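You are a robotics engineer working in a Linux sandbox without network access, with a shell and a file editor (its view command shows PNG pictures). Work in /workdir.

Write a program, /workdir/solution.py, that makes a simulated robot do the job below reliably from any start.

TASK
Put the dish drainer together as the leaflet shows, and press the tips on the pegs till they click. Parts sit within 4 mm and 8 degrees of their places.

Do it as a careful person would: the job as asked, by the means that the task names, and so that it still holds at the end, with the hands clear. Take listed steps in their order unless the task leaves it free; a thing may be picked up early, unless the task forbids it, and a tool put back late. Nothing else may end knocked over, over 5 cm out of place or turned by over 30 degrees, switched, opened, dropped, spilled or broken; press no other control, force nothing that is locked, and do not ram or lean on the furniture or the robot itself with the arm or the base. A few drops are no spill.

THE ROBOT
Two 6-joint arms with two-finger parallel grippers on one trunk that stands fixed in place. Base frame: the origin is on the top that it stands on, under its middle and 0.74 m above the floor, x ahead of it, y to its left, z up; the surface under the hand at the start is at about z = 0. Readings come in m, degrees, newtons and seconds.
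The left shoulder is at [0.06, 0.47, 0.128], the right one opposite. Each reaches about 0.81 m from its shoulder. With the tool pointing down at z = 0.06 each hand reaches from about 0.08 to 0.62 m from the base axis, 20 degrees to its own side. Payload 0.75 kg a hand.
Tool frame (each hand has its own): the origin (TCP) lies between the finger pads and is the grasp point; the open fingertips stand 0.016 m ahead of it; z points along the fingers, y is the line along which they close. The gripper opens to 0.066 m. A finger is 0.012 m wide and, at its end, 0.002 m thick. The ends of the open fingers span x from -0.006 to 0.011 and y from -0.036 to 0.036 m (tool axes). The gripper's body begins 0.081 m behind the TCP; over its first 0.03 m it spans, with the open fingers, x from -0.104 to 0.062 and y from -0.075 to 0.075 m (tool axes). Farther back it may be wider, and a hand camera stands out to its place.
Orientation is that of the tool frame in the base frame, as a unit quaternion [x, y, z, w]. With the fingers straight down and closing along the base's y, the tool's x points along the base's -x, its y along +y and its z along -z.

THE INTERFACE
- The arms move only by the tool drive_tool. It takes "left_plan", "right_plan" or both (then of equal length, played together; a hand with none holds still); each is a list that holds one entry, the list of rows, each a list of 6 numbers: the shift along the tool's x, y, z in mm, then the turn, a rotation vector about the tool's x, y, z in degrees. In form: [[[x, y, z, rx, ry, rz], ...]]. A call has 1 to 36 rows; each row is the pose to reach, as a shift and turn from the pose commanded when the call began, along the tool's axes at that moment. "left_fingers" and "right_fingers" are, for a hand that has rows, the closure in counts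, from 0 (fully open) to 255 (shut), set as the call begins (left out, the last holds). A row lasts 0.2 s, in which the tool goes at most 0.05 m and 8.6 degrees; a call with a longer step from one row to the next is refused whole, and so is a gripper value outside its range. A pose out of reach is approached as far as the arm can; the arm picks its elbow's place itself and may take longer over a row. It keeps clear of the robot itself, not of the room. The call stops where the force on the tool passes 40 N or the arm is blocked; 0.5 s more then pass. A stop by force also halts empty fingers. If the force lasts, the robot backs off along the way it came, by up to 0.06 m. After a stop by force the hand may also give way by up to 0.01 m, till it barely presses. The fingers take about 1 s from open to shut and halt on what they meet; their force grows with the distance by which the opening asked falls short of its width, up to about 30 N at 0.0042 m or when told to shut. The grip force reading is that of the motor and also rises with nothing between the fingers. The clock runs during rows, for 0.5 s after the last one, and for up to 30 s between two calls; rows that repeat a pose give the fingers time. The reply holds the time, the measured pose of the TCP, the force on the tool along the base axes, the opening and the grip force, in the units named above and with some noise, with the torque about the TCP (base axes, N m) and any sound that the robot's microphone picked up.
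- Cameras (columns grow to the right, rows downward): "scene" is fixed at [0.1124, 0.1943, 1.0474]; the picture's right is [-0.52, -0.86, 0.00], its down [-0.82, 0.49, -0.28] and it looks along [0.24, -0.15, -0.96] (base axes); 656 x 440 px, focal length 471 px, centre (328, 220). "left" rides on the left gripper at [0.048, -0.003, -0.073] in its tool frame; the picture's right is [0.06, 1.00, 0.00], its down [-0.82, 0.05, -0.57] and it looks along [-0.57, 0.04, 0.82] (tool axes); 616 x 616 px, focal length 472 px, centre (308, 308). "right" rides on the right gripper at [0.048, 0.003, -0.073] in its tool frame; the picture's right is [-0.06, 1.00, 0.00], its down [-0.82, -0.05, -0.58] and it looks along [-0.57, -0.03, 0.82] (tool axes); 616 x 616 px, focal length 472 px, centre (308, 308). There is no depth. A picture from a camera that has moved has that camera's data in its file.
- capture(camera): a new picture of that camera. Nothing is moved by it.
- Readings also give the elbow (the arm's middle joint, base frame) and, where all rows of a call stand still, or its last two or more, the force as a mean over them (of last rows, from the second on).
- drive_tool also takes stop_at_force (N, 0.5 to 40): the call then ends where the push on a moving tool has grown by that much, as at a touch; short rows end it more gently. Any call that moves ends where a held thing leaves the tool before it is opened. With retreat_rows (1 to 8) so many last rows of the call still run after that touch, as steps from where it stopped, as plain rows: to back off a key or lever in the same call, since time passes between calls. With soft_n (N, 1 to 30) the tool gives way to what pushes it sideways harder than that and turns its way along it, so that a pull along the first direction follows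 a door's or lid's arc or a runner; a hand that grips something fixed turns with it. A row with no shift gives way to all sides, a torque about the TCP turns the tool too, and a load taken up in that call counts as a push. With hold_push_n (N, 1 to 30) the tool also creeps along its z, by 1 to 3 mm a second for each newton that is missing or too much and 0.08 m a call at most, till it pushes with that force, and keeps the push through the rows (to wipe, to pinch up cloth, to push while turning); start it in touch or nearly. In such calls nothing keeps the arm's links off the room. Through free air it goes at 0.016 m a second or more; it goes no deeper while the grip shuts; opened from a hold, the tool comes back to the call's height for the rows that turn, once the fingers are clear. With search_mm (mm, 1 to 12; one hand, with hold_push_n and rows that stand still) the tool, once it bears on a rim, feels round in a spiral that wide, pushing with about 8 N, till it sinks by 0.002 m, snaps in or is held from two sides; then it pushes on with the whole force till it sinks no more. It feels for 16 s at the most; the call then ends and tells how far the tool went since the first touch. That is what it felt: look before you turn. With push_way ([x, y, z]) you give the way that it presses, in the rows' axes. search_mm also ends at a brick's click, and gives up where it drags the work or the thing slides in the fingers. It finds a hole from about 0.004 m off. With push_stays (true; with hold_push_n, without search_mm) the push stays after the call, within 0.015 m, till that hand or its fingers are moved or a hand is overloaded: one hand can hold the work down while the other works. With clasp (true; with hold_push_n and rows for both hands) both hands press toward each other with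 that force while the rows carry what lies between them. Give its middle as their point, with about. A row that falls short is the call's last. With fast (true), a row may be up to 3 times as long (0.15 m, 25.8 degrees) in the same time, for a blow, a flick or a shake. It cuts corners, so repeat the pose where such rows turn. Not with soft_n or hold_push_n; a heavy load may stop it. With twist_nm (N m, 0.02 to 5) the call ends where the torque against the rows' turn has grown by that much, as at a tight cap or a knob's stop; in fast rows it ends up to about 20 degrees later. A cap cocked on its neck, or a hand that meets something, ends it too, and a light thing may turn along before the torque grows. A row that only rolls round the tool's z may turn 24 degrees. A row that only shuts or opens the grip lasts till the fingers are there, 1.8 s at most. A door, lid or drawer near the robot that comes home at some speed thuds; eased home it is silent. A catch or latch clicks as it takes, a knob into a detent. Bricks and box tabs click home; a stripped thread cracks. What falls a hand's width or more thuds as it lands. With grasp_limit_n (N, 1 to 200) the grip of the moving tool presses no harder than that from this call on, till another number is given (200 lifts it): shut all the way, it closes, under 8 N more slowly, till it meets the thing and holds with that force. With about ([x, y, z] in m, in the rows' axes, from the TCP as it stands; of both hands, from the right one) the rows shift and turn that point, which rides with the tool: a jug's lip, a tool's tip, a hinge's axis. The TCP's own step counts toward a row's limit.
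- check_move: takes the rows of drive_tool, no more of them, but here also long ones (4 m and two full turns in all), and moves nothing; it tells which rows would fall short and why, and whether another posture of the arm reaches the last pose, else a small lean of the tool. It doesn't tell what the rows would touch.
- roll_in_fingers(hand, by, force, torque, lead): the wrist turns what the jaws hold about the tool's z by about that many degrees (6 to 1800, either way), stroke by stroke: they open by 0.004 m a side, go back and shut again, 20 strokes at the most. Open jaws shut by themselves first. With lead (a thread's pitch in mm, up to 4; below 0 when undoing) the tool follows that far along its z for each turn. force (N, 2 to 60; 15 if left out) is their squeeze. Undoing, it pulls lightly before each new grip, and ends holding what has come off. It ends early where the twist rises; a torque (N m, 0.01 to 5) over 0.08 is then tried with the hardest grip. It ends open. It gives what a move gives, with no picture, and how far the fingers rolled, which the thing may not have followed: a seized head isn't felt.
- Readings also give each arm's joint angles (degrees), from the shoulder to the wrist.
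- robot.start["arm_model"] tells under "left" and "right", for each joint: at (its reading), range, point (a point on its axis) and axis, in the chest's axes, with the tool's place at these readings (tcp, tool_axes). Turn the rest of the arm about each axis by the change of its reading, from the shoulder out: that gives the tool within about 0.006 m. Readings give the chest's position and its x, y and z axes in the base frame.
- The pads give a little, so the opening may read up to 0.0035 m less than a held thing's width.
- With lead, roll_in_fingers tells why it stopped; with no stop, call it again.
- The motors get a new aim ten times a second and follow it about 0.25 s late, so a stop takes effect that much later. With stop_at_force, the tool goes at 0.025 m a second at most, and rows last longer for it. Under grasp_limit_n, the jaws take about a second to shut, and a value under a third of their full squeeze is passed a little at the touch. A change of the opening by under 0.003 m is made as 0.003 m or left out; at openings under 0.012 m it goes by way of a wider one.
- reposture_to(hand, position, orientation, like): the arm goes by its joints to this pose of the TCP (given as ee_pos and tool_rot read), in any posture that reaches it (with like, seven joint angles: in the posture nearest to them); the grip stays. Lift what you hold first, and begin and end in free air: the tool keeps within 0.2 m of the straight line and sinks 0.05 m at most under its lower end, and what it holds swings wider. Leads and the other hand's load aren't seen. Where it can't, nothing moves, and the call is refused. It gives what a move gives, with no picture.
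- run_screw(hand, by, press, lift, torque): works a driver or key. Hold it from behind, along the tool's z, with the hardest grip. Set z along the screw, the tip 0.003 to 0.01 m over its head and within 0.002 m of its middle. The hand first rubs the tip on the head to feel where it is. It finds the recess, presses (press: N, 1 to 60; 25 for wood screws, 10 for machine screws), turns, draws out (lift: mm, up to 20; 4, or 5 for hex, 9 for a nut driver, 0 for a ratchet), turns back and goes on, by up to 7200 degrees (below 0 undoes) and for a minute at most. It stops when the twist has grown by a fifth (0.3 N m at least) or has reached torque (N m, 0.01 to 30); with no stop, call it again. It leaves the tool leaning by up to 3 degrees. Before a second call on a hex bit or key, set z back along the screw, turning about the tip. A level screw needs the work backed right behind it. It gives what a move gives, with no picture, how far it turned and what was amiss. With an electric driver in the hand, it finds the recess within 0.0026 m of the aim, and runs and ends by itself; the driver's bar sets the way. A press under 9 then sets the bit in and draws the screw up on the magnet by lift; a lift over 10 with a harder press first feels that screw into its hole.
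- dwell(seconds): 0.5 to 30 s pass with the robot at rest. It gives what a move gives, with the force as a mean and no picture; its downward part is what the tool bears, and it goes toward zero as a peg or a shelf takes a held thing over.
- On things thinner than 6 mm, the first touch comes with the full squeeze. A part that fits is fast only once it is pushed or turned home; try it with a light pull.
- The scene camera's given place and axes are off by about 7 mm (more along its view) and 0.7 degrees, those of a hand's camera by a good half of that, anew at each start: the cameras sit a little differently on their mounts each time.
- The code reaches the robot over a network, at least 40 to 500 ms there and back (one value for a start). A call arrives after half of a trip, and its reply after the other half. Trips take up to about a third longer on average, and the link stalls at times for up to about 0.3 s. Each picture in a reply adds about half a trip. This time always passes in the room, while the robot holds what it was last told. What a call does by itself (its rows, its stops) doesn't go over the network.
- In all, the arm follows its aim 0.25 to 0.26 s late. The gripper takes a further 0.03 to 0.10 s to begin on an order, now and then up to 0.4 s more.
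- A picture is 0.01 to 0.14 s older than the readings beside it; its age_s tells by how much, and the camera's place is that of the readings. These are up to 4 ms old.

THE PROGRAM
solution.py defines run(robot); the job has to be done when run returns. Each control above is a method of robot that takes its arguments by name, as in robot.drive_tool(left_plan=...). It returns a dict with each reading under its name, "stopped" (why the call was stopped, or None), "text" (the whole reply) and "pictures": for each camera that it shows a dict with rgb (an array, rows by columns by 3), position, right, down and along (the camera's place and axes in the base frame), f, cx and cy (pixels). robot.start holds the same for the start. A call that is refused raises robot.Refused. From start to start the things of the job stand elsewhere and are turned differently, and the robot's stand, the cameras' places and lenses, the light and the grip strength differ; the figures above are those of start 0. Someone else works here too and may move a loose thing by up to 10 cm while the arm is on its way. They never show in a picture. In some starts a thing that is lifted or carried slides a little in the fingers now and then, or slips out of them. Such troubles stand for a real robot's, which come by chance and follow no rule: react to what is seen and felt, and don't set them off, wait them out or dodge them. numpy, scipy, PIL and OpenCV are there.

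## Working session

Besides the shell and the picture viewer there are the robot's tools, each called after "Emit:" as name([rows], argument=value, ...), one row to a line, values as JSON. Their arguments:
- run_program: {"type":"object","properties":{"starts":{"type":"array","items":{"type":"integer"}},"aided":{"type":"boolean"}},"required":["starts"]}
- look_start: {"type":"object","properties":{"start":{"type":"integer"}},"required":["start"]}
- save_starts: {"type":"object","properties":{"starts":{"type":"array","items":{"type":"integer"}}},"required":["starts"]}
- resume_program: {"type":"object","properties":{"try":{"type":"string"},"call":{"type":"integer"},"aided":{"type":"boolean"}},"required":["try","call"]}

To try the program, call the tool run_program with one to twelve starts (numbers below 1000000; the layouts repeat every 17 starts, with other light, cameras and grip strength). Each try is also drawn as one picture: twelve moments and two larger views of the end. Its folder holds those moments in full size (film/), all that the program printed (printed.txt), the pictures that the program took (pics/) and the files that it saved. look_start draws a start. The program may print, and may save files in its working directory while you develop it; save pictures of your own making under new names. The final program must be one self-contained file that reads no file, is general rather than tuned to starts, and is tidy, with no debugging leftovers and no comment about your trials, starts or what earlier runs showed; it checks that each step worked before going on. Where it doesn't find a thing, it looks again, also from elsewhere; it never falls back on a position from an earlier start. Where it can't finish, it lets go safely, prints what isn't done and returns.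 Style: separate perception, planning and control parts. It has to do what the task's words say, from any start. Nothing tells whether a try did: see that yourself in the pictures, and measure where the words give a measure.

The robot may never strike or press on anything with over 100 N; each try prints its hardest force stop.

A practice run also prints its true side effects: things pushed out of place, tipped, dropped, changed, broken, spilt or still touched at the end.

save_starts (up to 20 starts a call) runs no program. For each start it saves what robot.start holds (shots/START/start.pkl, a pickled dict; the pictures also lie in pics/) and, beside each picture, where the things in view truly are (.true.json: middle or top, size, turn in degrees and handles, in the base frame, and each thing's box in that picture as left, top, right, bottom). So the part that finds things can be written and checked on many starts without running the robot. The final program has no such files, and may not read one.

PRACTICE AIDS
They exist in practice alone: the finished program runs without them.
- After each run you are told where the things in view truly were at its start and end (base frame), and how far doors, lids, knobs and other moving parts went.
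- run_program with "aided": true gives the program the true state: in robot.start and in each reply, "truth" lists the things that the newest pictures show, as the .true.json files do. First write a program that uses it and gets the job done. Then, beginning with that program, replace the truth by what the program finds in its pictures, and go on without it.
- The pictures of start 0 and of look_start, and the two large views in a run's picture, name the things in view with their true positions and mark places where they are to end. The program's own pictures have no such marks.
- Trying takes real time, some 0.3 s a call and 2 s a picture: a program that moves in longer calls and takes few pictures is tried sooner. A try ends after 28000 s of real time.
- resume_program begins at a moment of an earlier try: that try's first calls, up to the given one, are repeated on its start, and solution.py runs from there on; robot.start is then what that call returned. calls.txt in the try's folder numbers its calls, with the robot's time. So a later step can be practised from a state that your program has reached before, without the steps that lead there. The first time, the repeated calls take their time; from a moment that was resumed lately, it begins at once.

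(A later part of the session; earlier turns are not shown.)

```bash
cd /workdir; sed -n 1981,2340p solution.py
```

```text
                return True
        return False

    def park(self, side, postures=None):
        arm = self.arms[side]
        for goal in arm.planner.parkings() if postures is None else postures:
            corners = arm.planner.route(goal) if stride(arm.joints, goal) > 0.05 else []
            if corners is not None:
                return arm.travel(corners) if corners else None

    def clear_view(self, worth):
        """Moves the arms out of the scene camera's view of the cells that are worth seeing."""
        for side in filter(self.may_shift, SIDES):
            self.park(side, self.arms[side].planner.parkings_that_show(CELLS, worth))

    def claim(self, side, tools):
        """Clears the other arm out of these poses of a tool, and keeps it out."""
        planner = self.arms[side].planner
        q = planner.linkage.solve(np.array(tools))
        in_the_way = planner.clearance(q, [], robot=planner.other_arm()).min() < planner.clearance(q, []).min()
        if in_the_way and self.may_shift(other(side)):
            self.park(other(side))
        self.world.claims[side] = list(q)

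    def drop_claims(self):
        self.world.claims = {side: [] for side in SIDES}

    def free_sides(self, point):
        """The hands that can be sent to look at a point, the nearer first."""
        return sorted(filter(self.may_shift, SIDES), key=lambda side: (
            self.world.load(side) is not None, np.linalg.norm(self.world.linkages[side].shoulder - point)))

    def look_from(self, side, choose):
        """A picture from one of the postures that choose(planner, heed_other) gives, or None."""
        arm = self.arms[side]
        if self.world.load(side) is None and arm.gap < FULL_GAP - 3 * MM:
            arm.set_gap(FULL_GAP)
        return self.look(side) if self.go(side, choose(arm.planner, not self.may_shift(other(side)))) else None

    def view(self, side, name, doubt, **ranges):
        """A picture of a thing from a new and telling place, or None."""
        return self.look_from(side, lambda planner, heed_other: planner.views_of(name, doubt, heed_other, **ranges))


class Scout:
    """Finds the things, and finds them again when they have been moved."""

    def __init__(self, crew):
        self.crew, self.world = crew, crew.world

    def survey(self):
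        world, crew, everywhere = self.world, self.crew, np.ones(len(CELLS))
        crew.clear_view(everywhere)
        self.find(['base'])
        for side in SIDES:
            self.calibrate(side)
        crew.clear_view(everywhere)
        world.see(crew.look('scene'), 'base', SURE_SCORE)
        self.find([name for name in world.kinds if name in world.lost])
        self.sort_hoops()
        return True

    def near_shots(self, name):
        """Pictures of a thing from near by, with each free hand."""
        world = self.world
        near, sides = 0.2 + 0.6 * SHAPES[world.kinds[name]].reach, self.crew.free_sides(world.pose(name)[:3, 3])
        for side, farther, lowest in [(side, *way) for way in ((0.1, 40), (0.25, 20)) for side in sides]:
            shot = self.crew.view(side, name, spread(5, 3), distances=(near, near + farther), elevations=(lowest, 80))
            if shot is not None:
                yield shot

    def check(self, name, least=SURE_SCORE):
        """Looks at a thing from near by. True if it is there; None if it can't be got into view."""
        world, scores = self.world, []
        if world.is_mirage(name):
            return False
        for shot in self.near_shots(name):
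            if name in world.hinted and name in world.haunts:
                shot = world.unexplained(shot, name)
            if name in world.hinted and world.may_be_reversed(name):
                world.choose_way_round(shot, name)
            scores.append(world.see_chain(shot, name, least - 0.06 * len(scores)))
            if scores[-1] or scores.count(0.0) == 2:
                break
        return any(scores) or (False if 0.0 in scores else None)

    def confirm(self, name):
        """Whether a thing really is where a picture hinted at it: it has to show from several places."""
        world, before, fallen, found = self.world, self.world.belief.state(), name in self.world.haunts, True
        if fallen:
            shot = next(self.near_shots(name), None)
            found = shot and spot(world, shot, name, area_round([world.middle(name)], 0.04))
        for _ in range(2 + fallen):
            found = found and self.check(name)
        if found and fallen:
            world.ground(name)
        if found:
            world.lost.remove(name)
        else:
            world.belief.restore(before)
        world.hinted.pop(name, None)
        return found

    def calibrate(self, side, views=4):
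        """Looks at the base from unlike postures, which shows the joints' offsets and the camera's mount."""
        world, arm, done = self.world, self.crew.arms[side], []
        for _ in range(views):
            q = arm.planner.view_postures(world.pose('base')[:3, 3], (0.25, 0.36), (40, 85))
            q = arm.planner.free_postures(q, 200, heed_other=False)
            novelty = np.min([np.linalg.norm((q - p) * [1, 1, 1, 1, 1, 0.6], axis=1) for p in done]
                             + [np.full(len(q), 1.3)], 0)
            if self.crew.go(side, q[np.argsort(stride(arm.joints, q) - 2 * novelty)]):
                done.append(arm.joints)
                if world.see(self.crew.look(side), 'base', SURE_SCORE) == 0:
                    self.trace('base')

    def sort_hoops(self):
        """Tells the tall hoops from the low ones."""
        world = self.world
        tallness = dict.fromkeys(world.children('hoop holder'), 0.0)
        for side in self.crew.free_sides(world.pose('hoop holder')[:3, 3])[:1] * 4:
            shot = self.crew.view(side, 'hoop 2', spread(5, 3), distances=(0.26, 0.36), elevations=(30, 60))
            if shot is not None and world.see(shot, 'hoop holder') == 0:
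                self.trace('hoop holder')
            elif shot is not None:
                for hoop in tallness:
                    tallness[hoop] += world.tallness(shot, hoop)
                hoops = sorted(tallness, key=tallness.get)
                world.kinds.update(zip(hoops, ['low hoop'] * 2 + ['tall hoop'] * 2))
                if tallness[hoops[2]] - tallness[hoops[1]] > 0.2:
                    return
        if 'low hoop' not in world.kinds.values():
            raise Failed("the tall hoops couldn't be told from the low ones")

    def find(self, names):
        """Looks for lost things: where a part may have slid back or in, from above, then all over the table."""
        world, ruled_out = self.world, []
        world.hinted.clear()
        places = [world.last_seen[name][:3, 3] for name in names if name in world.last_seen]
        for name in names:
            for parent, local in world.haunts.get(name, ()):
                places.append((world.pose(parent) @ local)[:3, 3])
                if name in world.lost and parent in world.known():
                    self.try_seat(name, parent, local)
        shots = self.search_shots(places)
        while not world.lost.isdisjoint(names):
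            shot, area = next(shots, (None, None))
            if shot is None:
                missing, world.misses = [name for name in names if name in world.lost], []
                world.haunts = {name: [] for name in missing if world.kinds[name] in GRASPS} | world.haunts
                raise Failed(f"the {' and the '.join(missing)} couldn't be found")
            for name in [name for name in names if name in world.lost and spot(world, shot, name, area, ruled_out)]:
                place = world.middle(name)
                if self.confirm(name) is False:
                    ruled_out.append((world.kinds[name], place))

    def try_seat(self, name, parent, local):
        """Looks whether a lost part sits in this seat."""
        world = self.world
        world.set_down(name, parent, local)
        world.belief.loosen(name, spread((0.5, 0.5, 3), 2 * freedom(world.kinds[name])))
        world.lost.remove(name)
        if not (self.check(name) and self.check(name)):
            world.lose(name)

    def search_shots(self, places):
        """Pictures, each with the area to search in it: more and more of the table, round some places first."""
        crew, world = self.crew, self.world
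        worth = sum([1 / (0.15 + np.linalg.norm(CELLS - place, axis=1)) ** 2 for place in places], np.ones(len(CELLS)))
        for count in range(24):
            if count in (0, 1, 8):
                if count:
                    crew.clear_view(worth)
                shot = crew.look('scene')
            else:
                target = CELLS[np.random.default_rng(count).choice(len(CELLS), p=worth ** 2 / (worth @ worth))]
                shot = crew.look_from(crew.free_sides(target)[0],
                                      lambda planner, heed_other: planner.views_over(CELLS, worth, heed_other))
            if shot is not None:
                Q = apply(inverse(world.pose('picture')), CELLS)
                if shot.camera in SIDES:
                    near = np.linalg.norm(Q, axis=1) < SIGHT - 0.07
                    worth[near & shot.shows(Q)] *= 0.5
                    worth[near & in_plain_view(world, shot, CELLS)] *= 0.3
                else:
                    worth[in_plain_view(world, shot, CELLS)] *= 0.4
                yield shot, area_round(places, 0.12 + 0.025 * count) if places else WORK_AREA

    def trace(self, name):
        """Looks for a thing that wasn't seen where it should be, and first for what it should sit in."""
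        world = self.world
        for thing in world.chain(name):
            world.belief.loosen(thing, world.leeway(thing))
            if thing in world.lost or self.check(thing, GOOD_SCORE if thing == 'base' else SURE_SCORE):
                continue
            if world.belief.parent[thing] not in SIDES:
                world.lose(thing)
                self.find([thing])

    def inspect(self, name, seat):
        """Whether a part that was let go sits in its seat."""
        world = self.world
        seen = [world.see_chain(self.crew.look(side), name) or 0 for side in SIDES]
        if max(seen) > SURE_SCORE and seat.holds(world, name):
            return True
        world.belief.loosen(name, spread(3, 6 * freedom(world.kinds[name])))
        if not sum(bool(self.check(name)) for _ in range(2)):
            raise Missing(name)
        return seat.holds(world, name)

    def absent(self, parts):
        """Those of the fitted parts that can't be seen in their seats."""
        for side in SIDES:
            shot = self.crew.view(side, 'base', spread(5, 3), distances=(0.28, 0.38), elevations=(35, 60))
            if shot is not None and self.world.see(shot, 'base'):
                parts = [name for name in parts if (self.world.see(shot, name) or 0) < SURE_SCORE]
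        return [name for name in parts if self.check(name) is False and self.check(name) is False]

    def review(self):
        """Checks from above that all stands where it did, and finds what doesn't."""
        world, shot = self.world, self.crew.look('scene')
        loose = [name for name in world.known() if world.belief.parent[name] is None]
        matches = {name: world.match(shot, name, flat_spread(2, 1)) for name in loose}
        if world.lost:
            self.find([name for name in world.kinds if name in world.lost])
        for name, match in matches.items():
            if match.share > 0.6 and match.score < 0.25:
                self.trace(name)


# ======================================================================================
# Control 3: taking a part, and fitting it into its seat.
# ======================================================================================

GRIP_PUSH, FULL_PUSH = 24, 40  # newtons on a tip that is held, and on one that is pressed from above
WELL_ON = 0.005  # a tip that stands higher than this over its seat is only perched on its stud


class Errand:
    """One part's way through one hand."""

    def __init__(self, crew, plan):
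        self.crew, self.world, self.belief = crew, crew.world, crew.world.belief
        self.name, self.grasp, self.turned, self.seat = plan.name, plan.grasp, plan.turned, plan.seat
        self.side, self.arm, self.kind = plan.side, crew.arms[plan.side], crew.world.kinds[plan.name]
        self.earlier_clicks, self.prodded = self.world.clicks, None

    @property
    def is_loaded(self):
        return self.world.load(self.side) == self.name

    @property
    def snaps(self):
        return self.kind == 'tip' and self.seat.parent is not None

    @property
    def has_clicked(self):
        return self.snaps and self.world.clicks > self.earlier_clicks

    @property
    def has_arrived(self):
        if self.seat.parent is None or self.belief.parent[self.name] != self.seat.parent:
            return False
        tolerance = (WELL_ON + MM, 10) if self.snaps else TOLERANCE
        return self.has_clicked or self.seat.holds(self.world, self.name, tolerance)

    def run(self):
        if not self.has_arrived:
            if not self.is_loaded:
                self.take()
            self.carry()
            if not self.seat.aloft:
                self.put()
        if self.snaps:
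            self.press_home()

    def check_grip(self):
        if self.arm.gap < EMPTY_GAP:
            raise Failed(f'the {self.name} has left the fingers')

    def withdraw(self):
        """After a setback: gets clear of what is near, with the part if it is still held."""
        arm, self.prodded = self.arm, None
        arm.planner.mishaps.append(arm.joints)
        if self.is_loaded and self.has_clicked:
            self.release()
        elif self.is_loaded:
            arm.retreat(lambda share: raised(arm.tool, share * (self.seat.depth + HOVER)))
        else:
            if EMPTY_GAP < arm.gap < self.grasp.ajar:
                arm.set_gap(self.grasp.ajar)
            arm.retreat(lambda share: arm.tool @ pose((0, 0, -share * BACK_OFF)))

    # Taking

    def grasp_pose(self, back=0.0):
        return self.world.pose(self.name) @ self.turned @ self.grasp.tool @ pose((0, 0, -back))

    def take(self):
        """Takes the part from where it stands or lies, or from the other hand."""
        arm, world, name = self.arm, self.world, self.name
        giver, origin = world.holder(name), present_seat(world, name)
        if giver:
            world.claims[giver] = [self.belief.joints(giver)]
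        self.approach(origin.depth)
        first = world.haunts.get(name, [(origin.parent, origin.local)])[:1]
        world.haunts[name] = first + [(self.seat.parent, self.seat.local)]
        self.reach(lies_flat=not giver and lean_of(world.pose(name)) > 45)
        arm.set_gap(0)
        if not max(EMPTY_GAP, self.grasp.width - 7 * MM) < arm.gap < self.grasp.width + 6 * MM:
            world.misses.append(world.middle(name))
            raise Missing(name)
        world.misses.clear()
        self.belief.attach(name, self.side, self.turned)
        self.belief.loosen(name, world.slack(name) / 6)
        if giver:
            self.crew.arms[giver].unclasp()
            self.crew.arms[giver].back_off()
            self.crew.drop_claims()
        else:
            arm.slide(raised(arm.tool, origin.depth + HOVER), 0.008)
        self.check_grip()

    def approach(self, depth):
        """Goes before the part and looks at it once more."""
        arm, world, planned = self.arm, self.world, self.grasp_pose()
        self.crew.claim(self.side, stations(planned, depth)[::3])
        arm.set_gap(self.grasp.wide)
        if not self.crew.go(self.side, [arm.linkage.solve(self.grasp_pose(BACK_OFF))]):
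            raise Failed(f'there is no free way to the {self.name}')
        root = world.chain(self.name)[0]
        self.belief.loosen(root, world.slack(root) / 4)
        if not world.see_chain(self.crew.look(self.side), self.name):
            world.misses.append(world.middle(self.name))
            raise Missing(self.name)
        if not is_near(self.grasp_pose(), planned, 0.015, 10):
            raise Failed(f'the {self.name} has been shifted')

    def reach(self, lies_flat):
        """Brings the open fingers round the part; for one that lies flat, down to what it lies on."""
        arm, goal = self.arm, raised(self.grasp_pose(), 0.002 * lies_flat)
        arm.slide(self.grasp_pose(0.028), 0.012)
        arm.settle(self.grasp_pose(0.028), 0.002)
        arm.slide(goal, 0.008)
        if np.linalg.norm(arm.miss(goal)) > 0.007:
            raise Failed(f'the fingers met something on their way to the {self.name}')
        arm.settle(goal, 0.0015, tries=2)
        if lies_flat:
            arm.slide(raised(goal, -0.003), 0.002, touching=True)

    # Fitting

    @property
    def in_hand(self):
        """The part's pose in the tool: as it is held, or as it stands under the fingertips that press it."""
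        return self.belief.local[self.name] if self.prodded is None else self.prodded

    @property
    def foot(self):
        return self.in_hand[:3, 3]
```

```bash
cd /workdir; sed -n 2341,2669p solution.py
```

```text
    def over_seat(self, height, aside=(0, 0)):
        """The tool's pose that has the part's foot this high over its seat."""
        return pose((*aside, height)) @ self.seat.pose(self.world) @ self.turned @ inverse(self.in_hand)

    @property
    def height(self):
        return self.arm.miss(self.over_seat(0), self.foot)[2]

    def carry(self):
        """Brings the part over its seat, and measures it there. It may have slid on the way."""
        for _ in range(4):
            cost, self.turned, _ = Hold(self.arm.planner, self.name).at(self.seat).best(0)
            if not np.isfinite(cost):
                raise Failed(f"the {self.name} can't be seated as it lies in the fingers")
            hover = self.over_seat(self.seat.depth + HOVER)
            self.crew.claim(self.side, stations(self.over_seat(0), self.seat.depth)[::3])
            if not self.crew.go(self.side, [self.arm.linkage.solve(hover)]):
                raise Failed(f'there is no free way for the {self.name}')
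            if self.measure(camera_moves=True):
                return
        raise Failed(f'the {self.name} keeps sliding in the fingers')

    def put(self):
        if self.seat.parent is None:
            self.lower()
        elif self.snaps:
            self.start_on_stud()
        else:
            self.enter()
            self.lower()
            self.check_foot()
            if self.kind == 'tall hoop':
                self.stand_upright()
        self.release()

    def measure(self, camera_moves):
        """Measures the part against its seat: with the other hand's camera from the side, and with its own.

        True if the tool can seat it much as planned."""
        self.check_grip()
        world, watcher, planned = self.world, other(self.side), self.over_seat(0)
        scores = {name: [] for name in world.chain(self.seat.parent) + [self.name]}
        for name in scores:
            self.belief.loosen(name, world.slack(name) / (9 if self.belief.parent[name] else 16))
        for count, camera in enumerate((watcher, self.side) * 2):
            doubt = self.belief.expect(self.seat.parent, self.name)[1]
            if count > 1 and np.diag(doubt)[:3].max() < (0.8 * MM) ** 2:
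                break
            if camera == watcher and (camera_moves or count > 1):
                shot = self.crew.view(watcher, self.name, doubt, elevations=(20, 55))
            else:
                shot = self.crew.look(camera)
            for name in scores if shot is not None else ():
                scores[name].append(world.see(shot, name))
        self.check_grip()
        for name, seen in scores.items():
            if self.seat.parent and (seen.count(0.0) > 2 * sum(map(bool, seen)) or name == self.name and not any(seen)):
                raise Missing(name)
        return is_near(self.over_seat(0), planned, 0.012, 7)

    def line_up(self, attempt, tolerance):
        """Hovers just over the seat's mouth. After a miss, it measures anew."""
        if attempt or self.snaps:
            self.arm.slide(self.over_seat(self.seat.depth + 0.008), 0.006)
            if not self.measure(camera_moves=attempt % 3 == 2):
                self.arm.slide(raised(self.arm.tool, HOVER))
                self.carry()
        hover = self.over_seat(self.seat.depth + 0.003)
        self.arm.slide(hover, 0.004)
        self.arm.settle(hover, tolerance, self.foot)
        self.check_grip()
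        if np.linalg.norm(self.arm.miss(hover, self.foot)) > 0.006:
            raise Failed(f"the {self.name} can't be brought over its seat")

    def enter(self):
        """Lowers the part lightly until it is felt to be in its seat's mouth."""
        rim = self.seat.depth
        for attempt in range(6):
            self.line_up(attempt, 0.0009)
            self.arm.slide(self.over_seat(rim - 0.007), 0.0025, touching=True)
            if self.height > rim - 0.0038:
                self.wiggle(rim - 0.006)
            if self.height < rim - 0.0038:
                return
        raise Failed(f"the {self.name} doesn't go into its seat")

    def wiggle(self, height):
        ring = [0.0015 * np.array([np.cos(a), np.sin(a)]) for a in np.linspace(0, 2 * np.pi, 8)]
        tools = [self.over_seat(height, aside) for aside in ring + [(0, 0)]]
        self.arm.follow(list(self.arm.linkage.solve(np.array(tools))), touching=True)

    def lower(self):
        """Goes on down in short steps, as far as the part follows."""
        while self.height > 0.0015:
            before = self.height
            target = max(before - 0.02, -0.003)
            self.arm.slide(self.over_seat(target), 0.005, touching=True)
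            if self.seat.parent and self.height > max(target + 0.005, 0.002):
                self.wiggle(max(self.height - 0.008, -0.004))
            if self.height > before - 0.001:
                break
        if self.seat.parent and self.height > 0.005:
            raise Failed(f'the {self.name} sticks on its way into its seat')

    def check_foot(self):
        """A part that has swung in the fingers may have gone down beside its seat."""
        self.measure(camera_moves=False)
        miss = self.arm.miss(self.over_seat(0), self.foot)
        doubt = np.sqrt(np.diag(self.belief.expect(self.seat.parent, self.name)[1])[:2].max())
        if np.linalg.norm(miss[:2]) > 0.006 + 1.5 * doubt:
            raise Failed(f'the {self.name} has gone down beside its seat')

    def stand_upright(self):
        """A tall hoop has play in its sockets, and topples as far as that goes unless it is let go upright."""
        self.arm.settle(self.over_seat(0.001), 0.001, tries=3, touching=True)

    def release(self):
        self.check_grip()
        self.world.set_down(self.name, self.seat.parent, self.seat.local @ self.turned)
        self.arm.unclasp()
        if self.seat.parent:
            self.wipe_off()
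        self.arm.back_off()

    def wipe_off(self):
        """A part may cling to an open finger and be lifted out again, a tip with its peg. A stroke onward frees it."""
        arm, world, start = self.arm, self.world, self.arm.tool
        if not self.snaps:
            return arm.slide(start @ pose((0, 0, 0.005)), 0.003, touching=True)
        for depth in (0.008, 0.012, 0.016):
            arm.slide(raised(start, -depth), 0.005, touching=True)
            arm.slide(raised(start, 0.006), 0.005, touching=True)
            if not self.has_clicked or world.see_chain(self.crew.look(self.side), self.name, GOOD_SCORE - 0.1) != 0:
                return

    # Pressing a tip home: in the grip, and if that isn't enough, from above

    def press_home(self):
        for _ in range(3):
            if not self.has_clicked:
                self.look_at_tip()
                self.press_from_above()
        if not self.has_clicked:
            raise Failed(f"the {self.name} doesn't click")
        self.world.set_down(self.name, self.seat.parent, self.seat.local)

    def start_on_stud(self):
        """Presses the tip till it clicks or is well on. One that catches on the stud is lifted and set anew."""
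        rim = self.seat.depth
        for attempt in range(12):
            self.line_up(attempt, 0.0006)
            self.arm.slide(self.over_seat(rim - 0.002), 0.0017, touching=True)
            if self.press(GRIP_PUSH) or self.arm.gap < self.grasp.width - 4.5 * MM:
                return
            if -0.012 < self.height < rim - 0.002:
                self.measure(camera_moves=False)
                if self.height < WELL_ON and np.linalg.norm(self.arm.miss(self.over_seat(0), self.foot)[:2]) < 0.004:
                    return
            self.arm.slide(raised(self.arm.tool, rim + 0.003 - self.height), 0.004, touching=True)
        raise Failed(f"the {self.name} doesn't go onto its peg")

    def look_at_tip(self):
        world = self.world
        self.belief.loosen(self.seat.parent, world.slack(self.seat.parent) / 2)
        self.belief.loosen(self.name, spread((0.5, 0.5, 4), 6 * freedom('tip')))
        if not any([world.see_chain(self.crew.look(side), self.name) for side in SIDES]):
            raise Missing(self.name)
        if not self.has_arrived:
            raise Failed(f'the {self.name} is only perched on its peg')

    def press_from_above(self):
        """Presses on the tip's top with the shut fingertips, the tool leaning as it did to hold it."""
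        arm, held = self.arm, inverse(self.grasp.tool)
        up, high = held[:3, 2], max(self.belief.local[self.name][2, 3] - self.seat.local[2, 3], 0.003)
        touch = np.array([PAD_X - 4.5 * MM * np.clip(up[0] / 0.15, -1, 1), 0, FINGERTIP_Z])
        self.prodded = pose(touch - TIP_HEIGHT * MM * up, held[:3, :3])
        arm.set_gap(0)
        arm.slide(self.over_seat(high + 0.012))
        arm.settle(self.over_seat(high + 0.006), 0.001, self.foot)
        arm.slide(self.over_seat(high - 0.001), 0.002, touching=True)
        self.press(FULL_PUSH)
        arm.slide(raised(arm.tool, 0.008), 0.004, touching=True)
        arm.slide(arm.tool @ pose((0, 0, -0.025)))
        arm.set_gap(self.grasp.wide)

    def press(self, most):
        """Pushes straight down, harder and harder while the tip goes on. True at the click."""
        arm, drift, heights = self.arm, np.zeros(2), []
        for force in range(4, most + 1, 4):
            arm.push(self.over_seat(self.height, -drift), -force * UP)
            miss = arm.miss(self.over_seat(0), self.foot)
            heights.append(miss[2])
            due = np.clip(heights[0] - (force - 6) * 0.3 * MM, WELL_ON - MM, self.seat.depth - 0.002)
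            caught = self.prodded is None and force >= 8 and miss[2] > due
            astray = miss[2] < -0.007 or np.linalg.norm(miss[:2]) > 0.007
            if self.has_clicked or caught or astray or arm.force > 34:
                break
            drift += 0.5 * miss[:2]
        arm.follow([arm.joints], touching=True)
        return self.has_clicked


# ======================================================================================
# The job: the leaflet's steps in their order, each checked before the next.
# ======================================================================================

def on_base(x, y, rim):
    return Seat('base', pose(np.array([x, y, FLOOR_Z]) * MM), (rim - FLOOR_Z) * MM)


def leaflet_steps(world):
    """(kind, seat) for each part. Of the pegs' seats, those far from their holder come first."""
    pegs = sorted((on_base(x, y, SOCKET_Z) for x, y in PEG_SOCKETS),
                  key=lambda seat: -np.linalg.norm((seat.pose(world) - world.pose('peg holder'))[:3, 3]))
    return [*zip(['tall hoop'] * 2 + ['low hoop'] * 2, [on_base(x, 0, SOCKET_Z) for x in HOOP_SOCKETS]),
            ('cup', on_base(*CUP_FRAME, FRAME_Z)),
            ('divider', Seat('cup', pose((0, 0, 3 * MM)), DEPTHS['cup'] * MM)),
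            *[('peg', seat) for seat in pegs],
            *[('tip', Seat(peg, pose((0, 0, 108 * MM)), DEPTHS['peg'] * MM)) for peg in world.of_kind('peg')]]


class Job:
    """The whole assembly.

    fitted: for each part that is in, the number of its step.
    errand: the latest transfer of the part under way. fumbles: its setbacks in its present grasp."""

    def __init__(self, robot):
        self.world = World(robot)
        self.crew = Crew(robot, self.world)
        self.scout = Scout(self.crew)
        self.planners = [arm.planner for arm in self.crew.arms.values()]
        self.fitted, self.errand, self.fumbles = {}, None, 0

    def do(self):
        self.insist(3, self.scout.survey)
        steps = leaflet_steps(self.world)
        for _ in range(3):
            for number, (kind, seat) in enumerate(steps):
                if number not in self.fitted.values():
                    self.insist(10, self.advance, kind, seat)
                    self.fitted[self.errand.name], self.errand = number, None
                    for planner in self.planners:
                        planner.mishaps.clear()
            self.insist(3, self.audit)
            if len(self.fitted) == len(steps):
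                return
        raise Failed("some parts don't stay in their seats")

    def insist(self, tries, work, *arguments):
        """Repeats a piece of work until it says that it is done, recovering from each setback."""
        trouble = None
        for _ in range(tries):
            try:
                if trouble:
                    self.recover(trouble)
                trouble = None
                if work(*arguments):
                    return
            except Failed as failure:
                trouble = failure
                print(f'Setback: {trouble}.')
            finally:
                self.crew.drop_claims()
        raise trouble or Failed("a part doesn't come to sit in its seat")

    def recover(self, trouble):
        """Gets the hand clear, and what is known up to date."""
        self.crew.feel()
        if self.errand:
            self.errand.withdraw()
            self.fumbles = self.fumbles + 1 if self.errand.is_loaded else 0
        if trouble.suspect:
            self.scout.trace(trouble.suspect)

    def advance(self, kind, seat):
        """One transfer toward filling a seat. True if a part then sits in it."""
        self.scout.review()
        if not (self.errand and self.errand.has_arrived):
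            plan = self.next_transfer(kind, seat)
            self.errand = Errand(self.crew, plan)
        self.errand.run()
        self.fumbles = 0
        return self.errand.seat is seat and (self.errand.has_clicked or self.scout.inspect(self.errand.name, seat))

    def next_transfer(self, kind, seat):
        """A part that sits badly in the fingers, or lies where no plan gets on from, is first laid down elsewhere."""
        world = self.world
        names = [self.errand.name] if self.errand else [name for name in world.of_kind(kind) if name not in self.fitted]
        held = world.holder(names[0])
        if held and self.fumbles >= 3:
            return plan_setting_down(self.planners, names[0])
        plan = plan_transfer(self.planners, names, seat)
        if plan is None and not held and lean_of(world.pose(names[0])) < 45:
            raise Failed(f'no hand can bring the {kind} to its place', names[0])
        return plan or plan_setting_down(self.planners, names[0])

    def audit(self):
        """Looks over the whole drainer once more. A tip that has clicked stays on its peg."""
        for name in self.scout.absent([name for name in self.fitted if self.world.kinds[name] != 'tip']):
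            del self.fitted[name]
            self.world.lose(name)
        return True

    def put_away(self):
        """Sets down what a hand still holds, and parks the arms."""
        for name in filter(None, map(self.world.load, SIDES)):
            parent, local = self.world.haunts[name][0]
            home = [Seat(parent, local, DEPTHS[parent] * MM)] if parent in HOLDERS and self.fumbles < 3 else []
            self.errand = Errand(self.crew, plan_setting_down(self.planners, name, home))
            self.errand.run()
            self.crew.drop_claims()
        for side in SIDES:
            self.crew.park(side)
        return True

    def undone(self):
        return [name for name, kind in self.world.kinds.items() if kind in GRASPS and name not in self.fitted]


def run(robot):
    job = Job(robot)
    for work in (job.do, lambda: job.insist(3, job.put_away)):
        try:
            work()
        except Failed as trouble:
            print(f'Given up: {trouble}.')
    print(f"Not fitted: {', '.join(job.undone())}." if job.undone() else 'The drainer is put together.')
```

```bash
cd /workdir; mkdir -p old/final1; cp solution.py old/final1/; cp -r src old/final1/; md5sum solution.py
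```

```text
25d1f0190db91aed1f7cb873496707e2  solution.py
```

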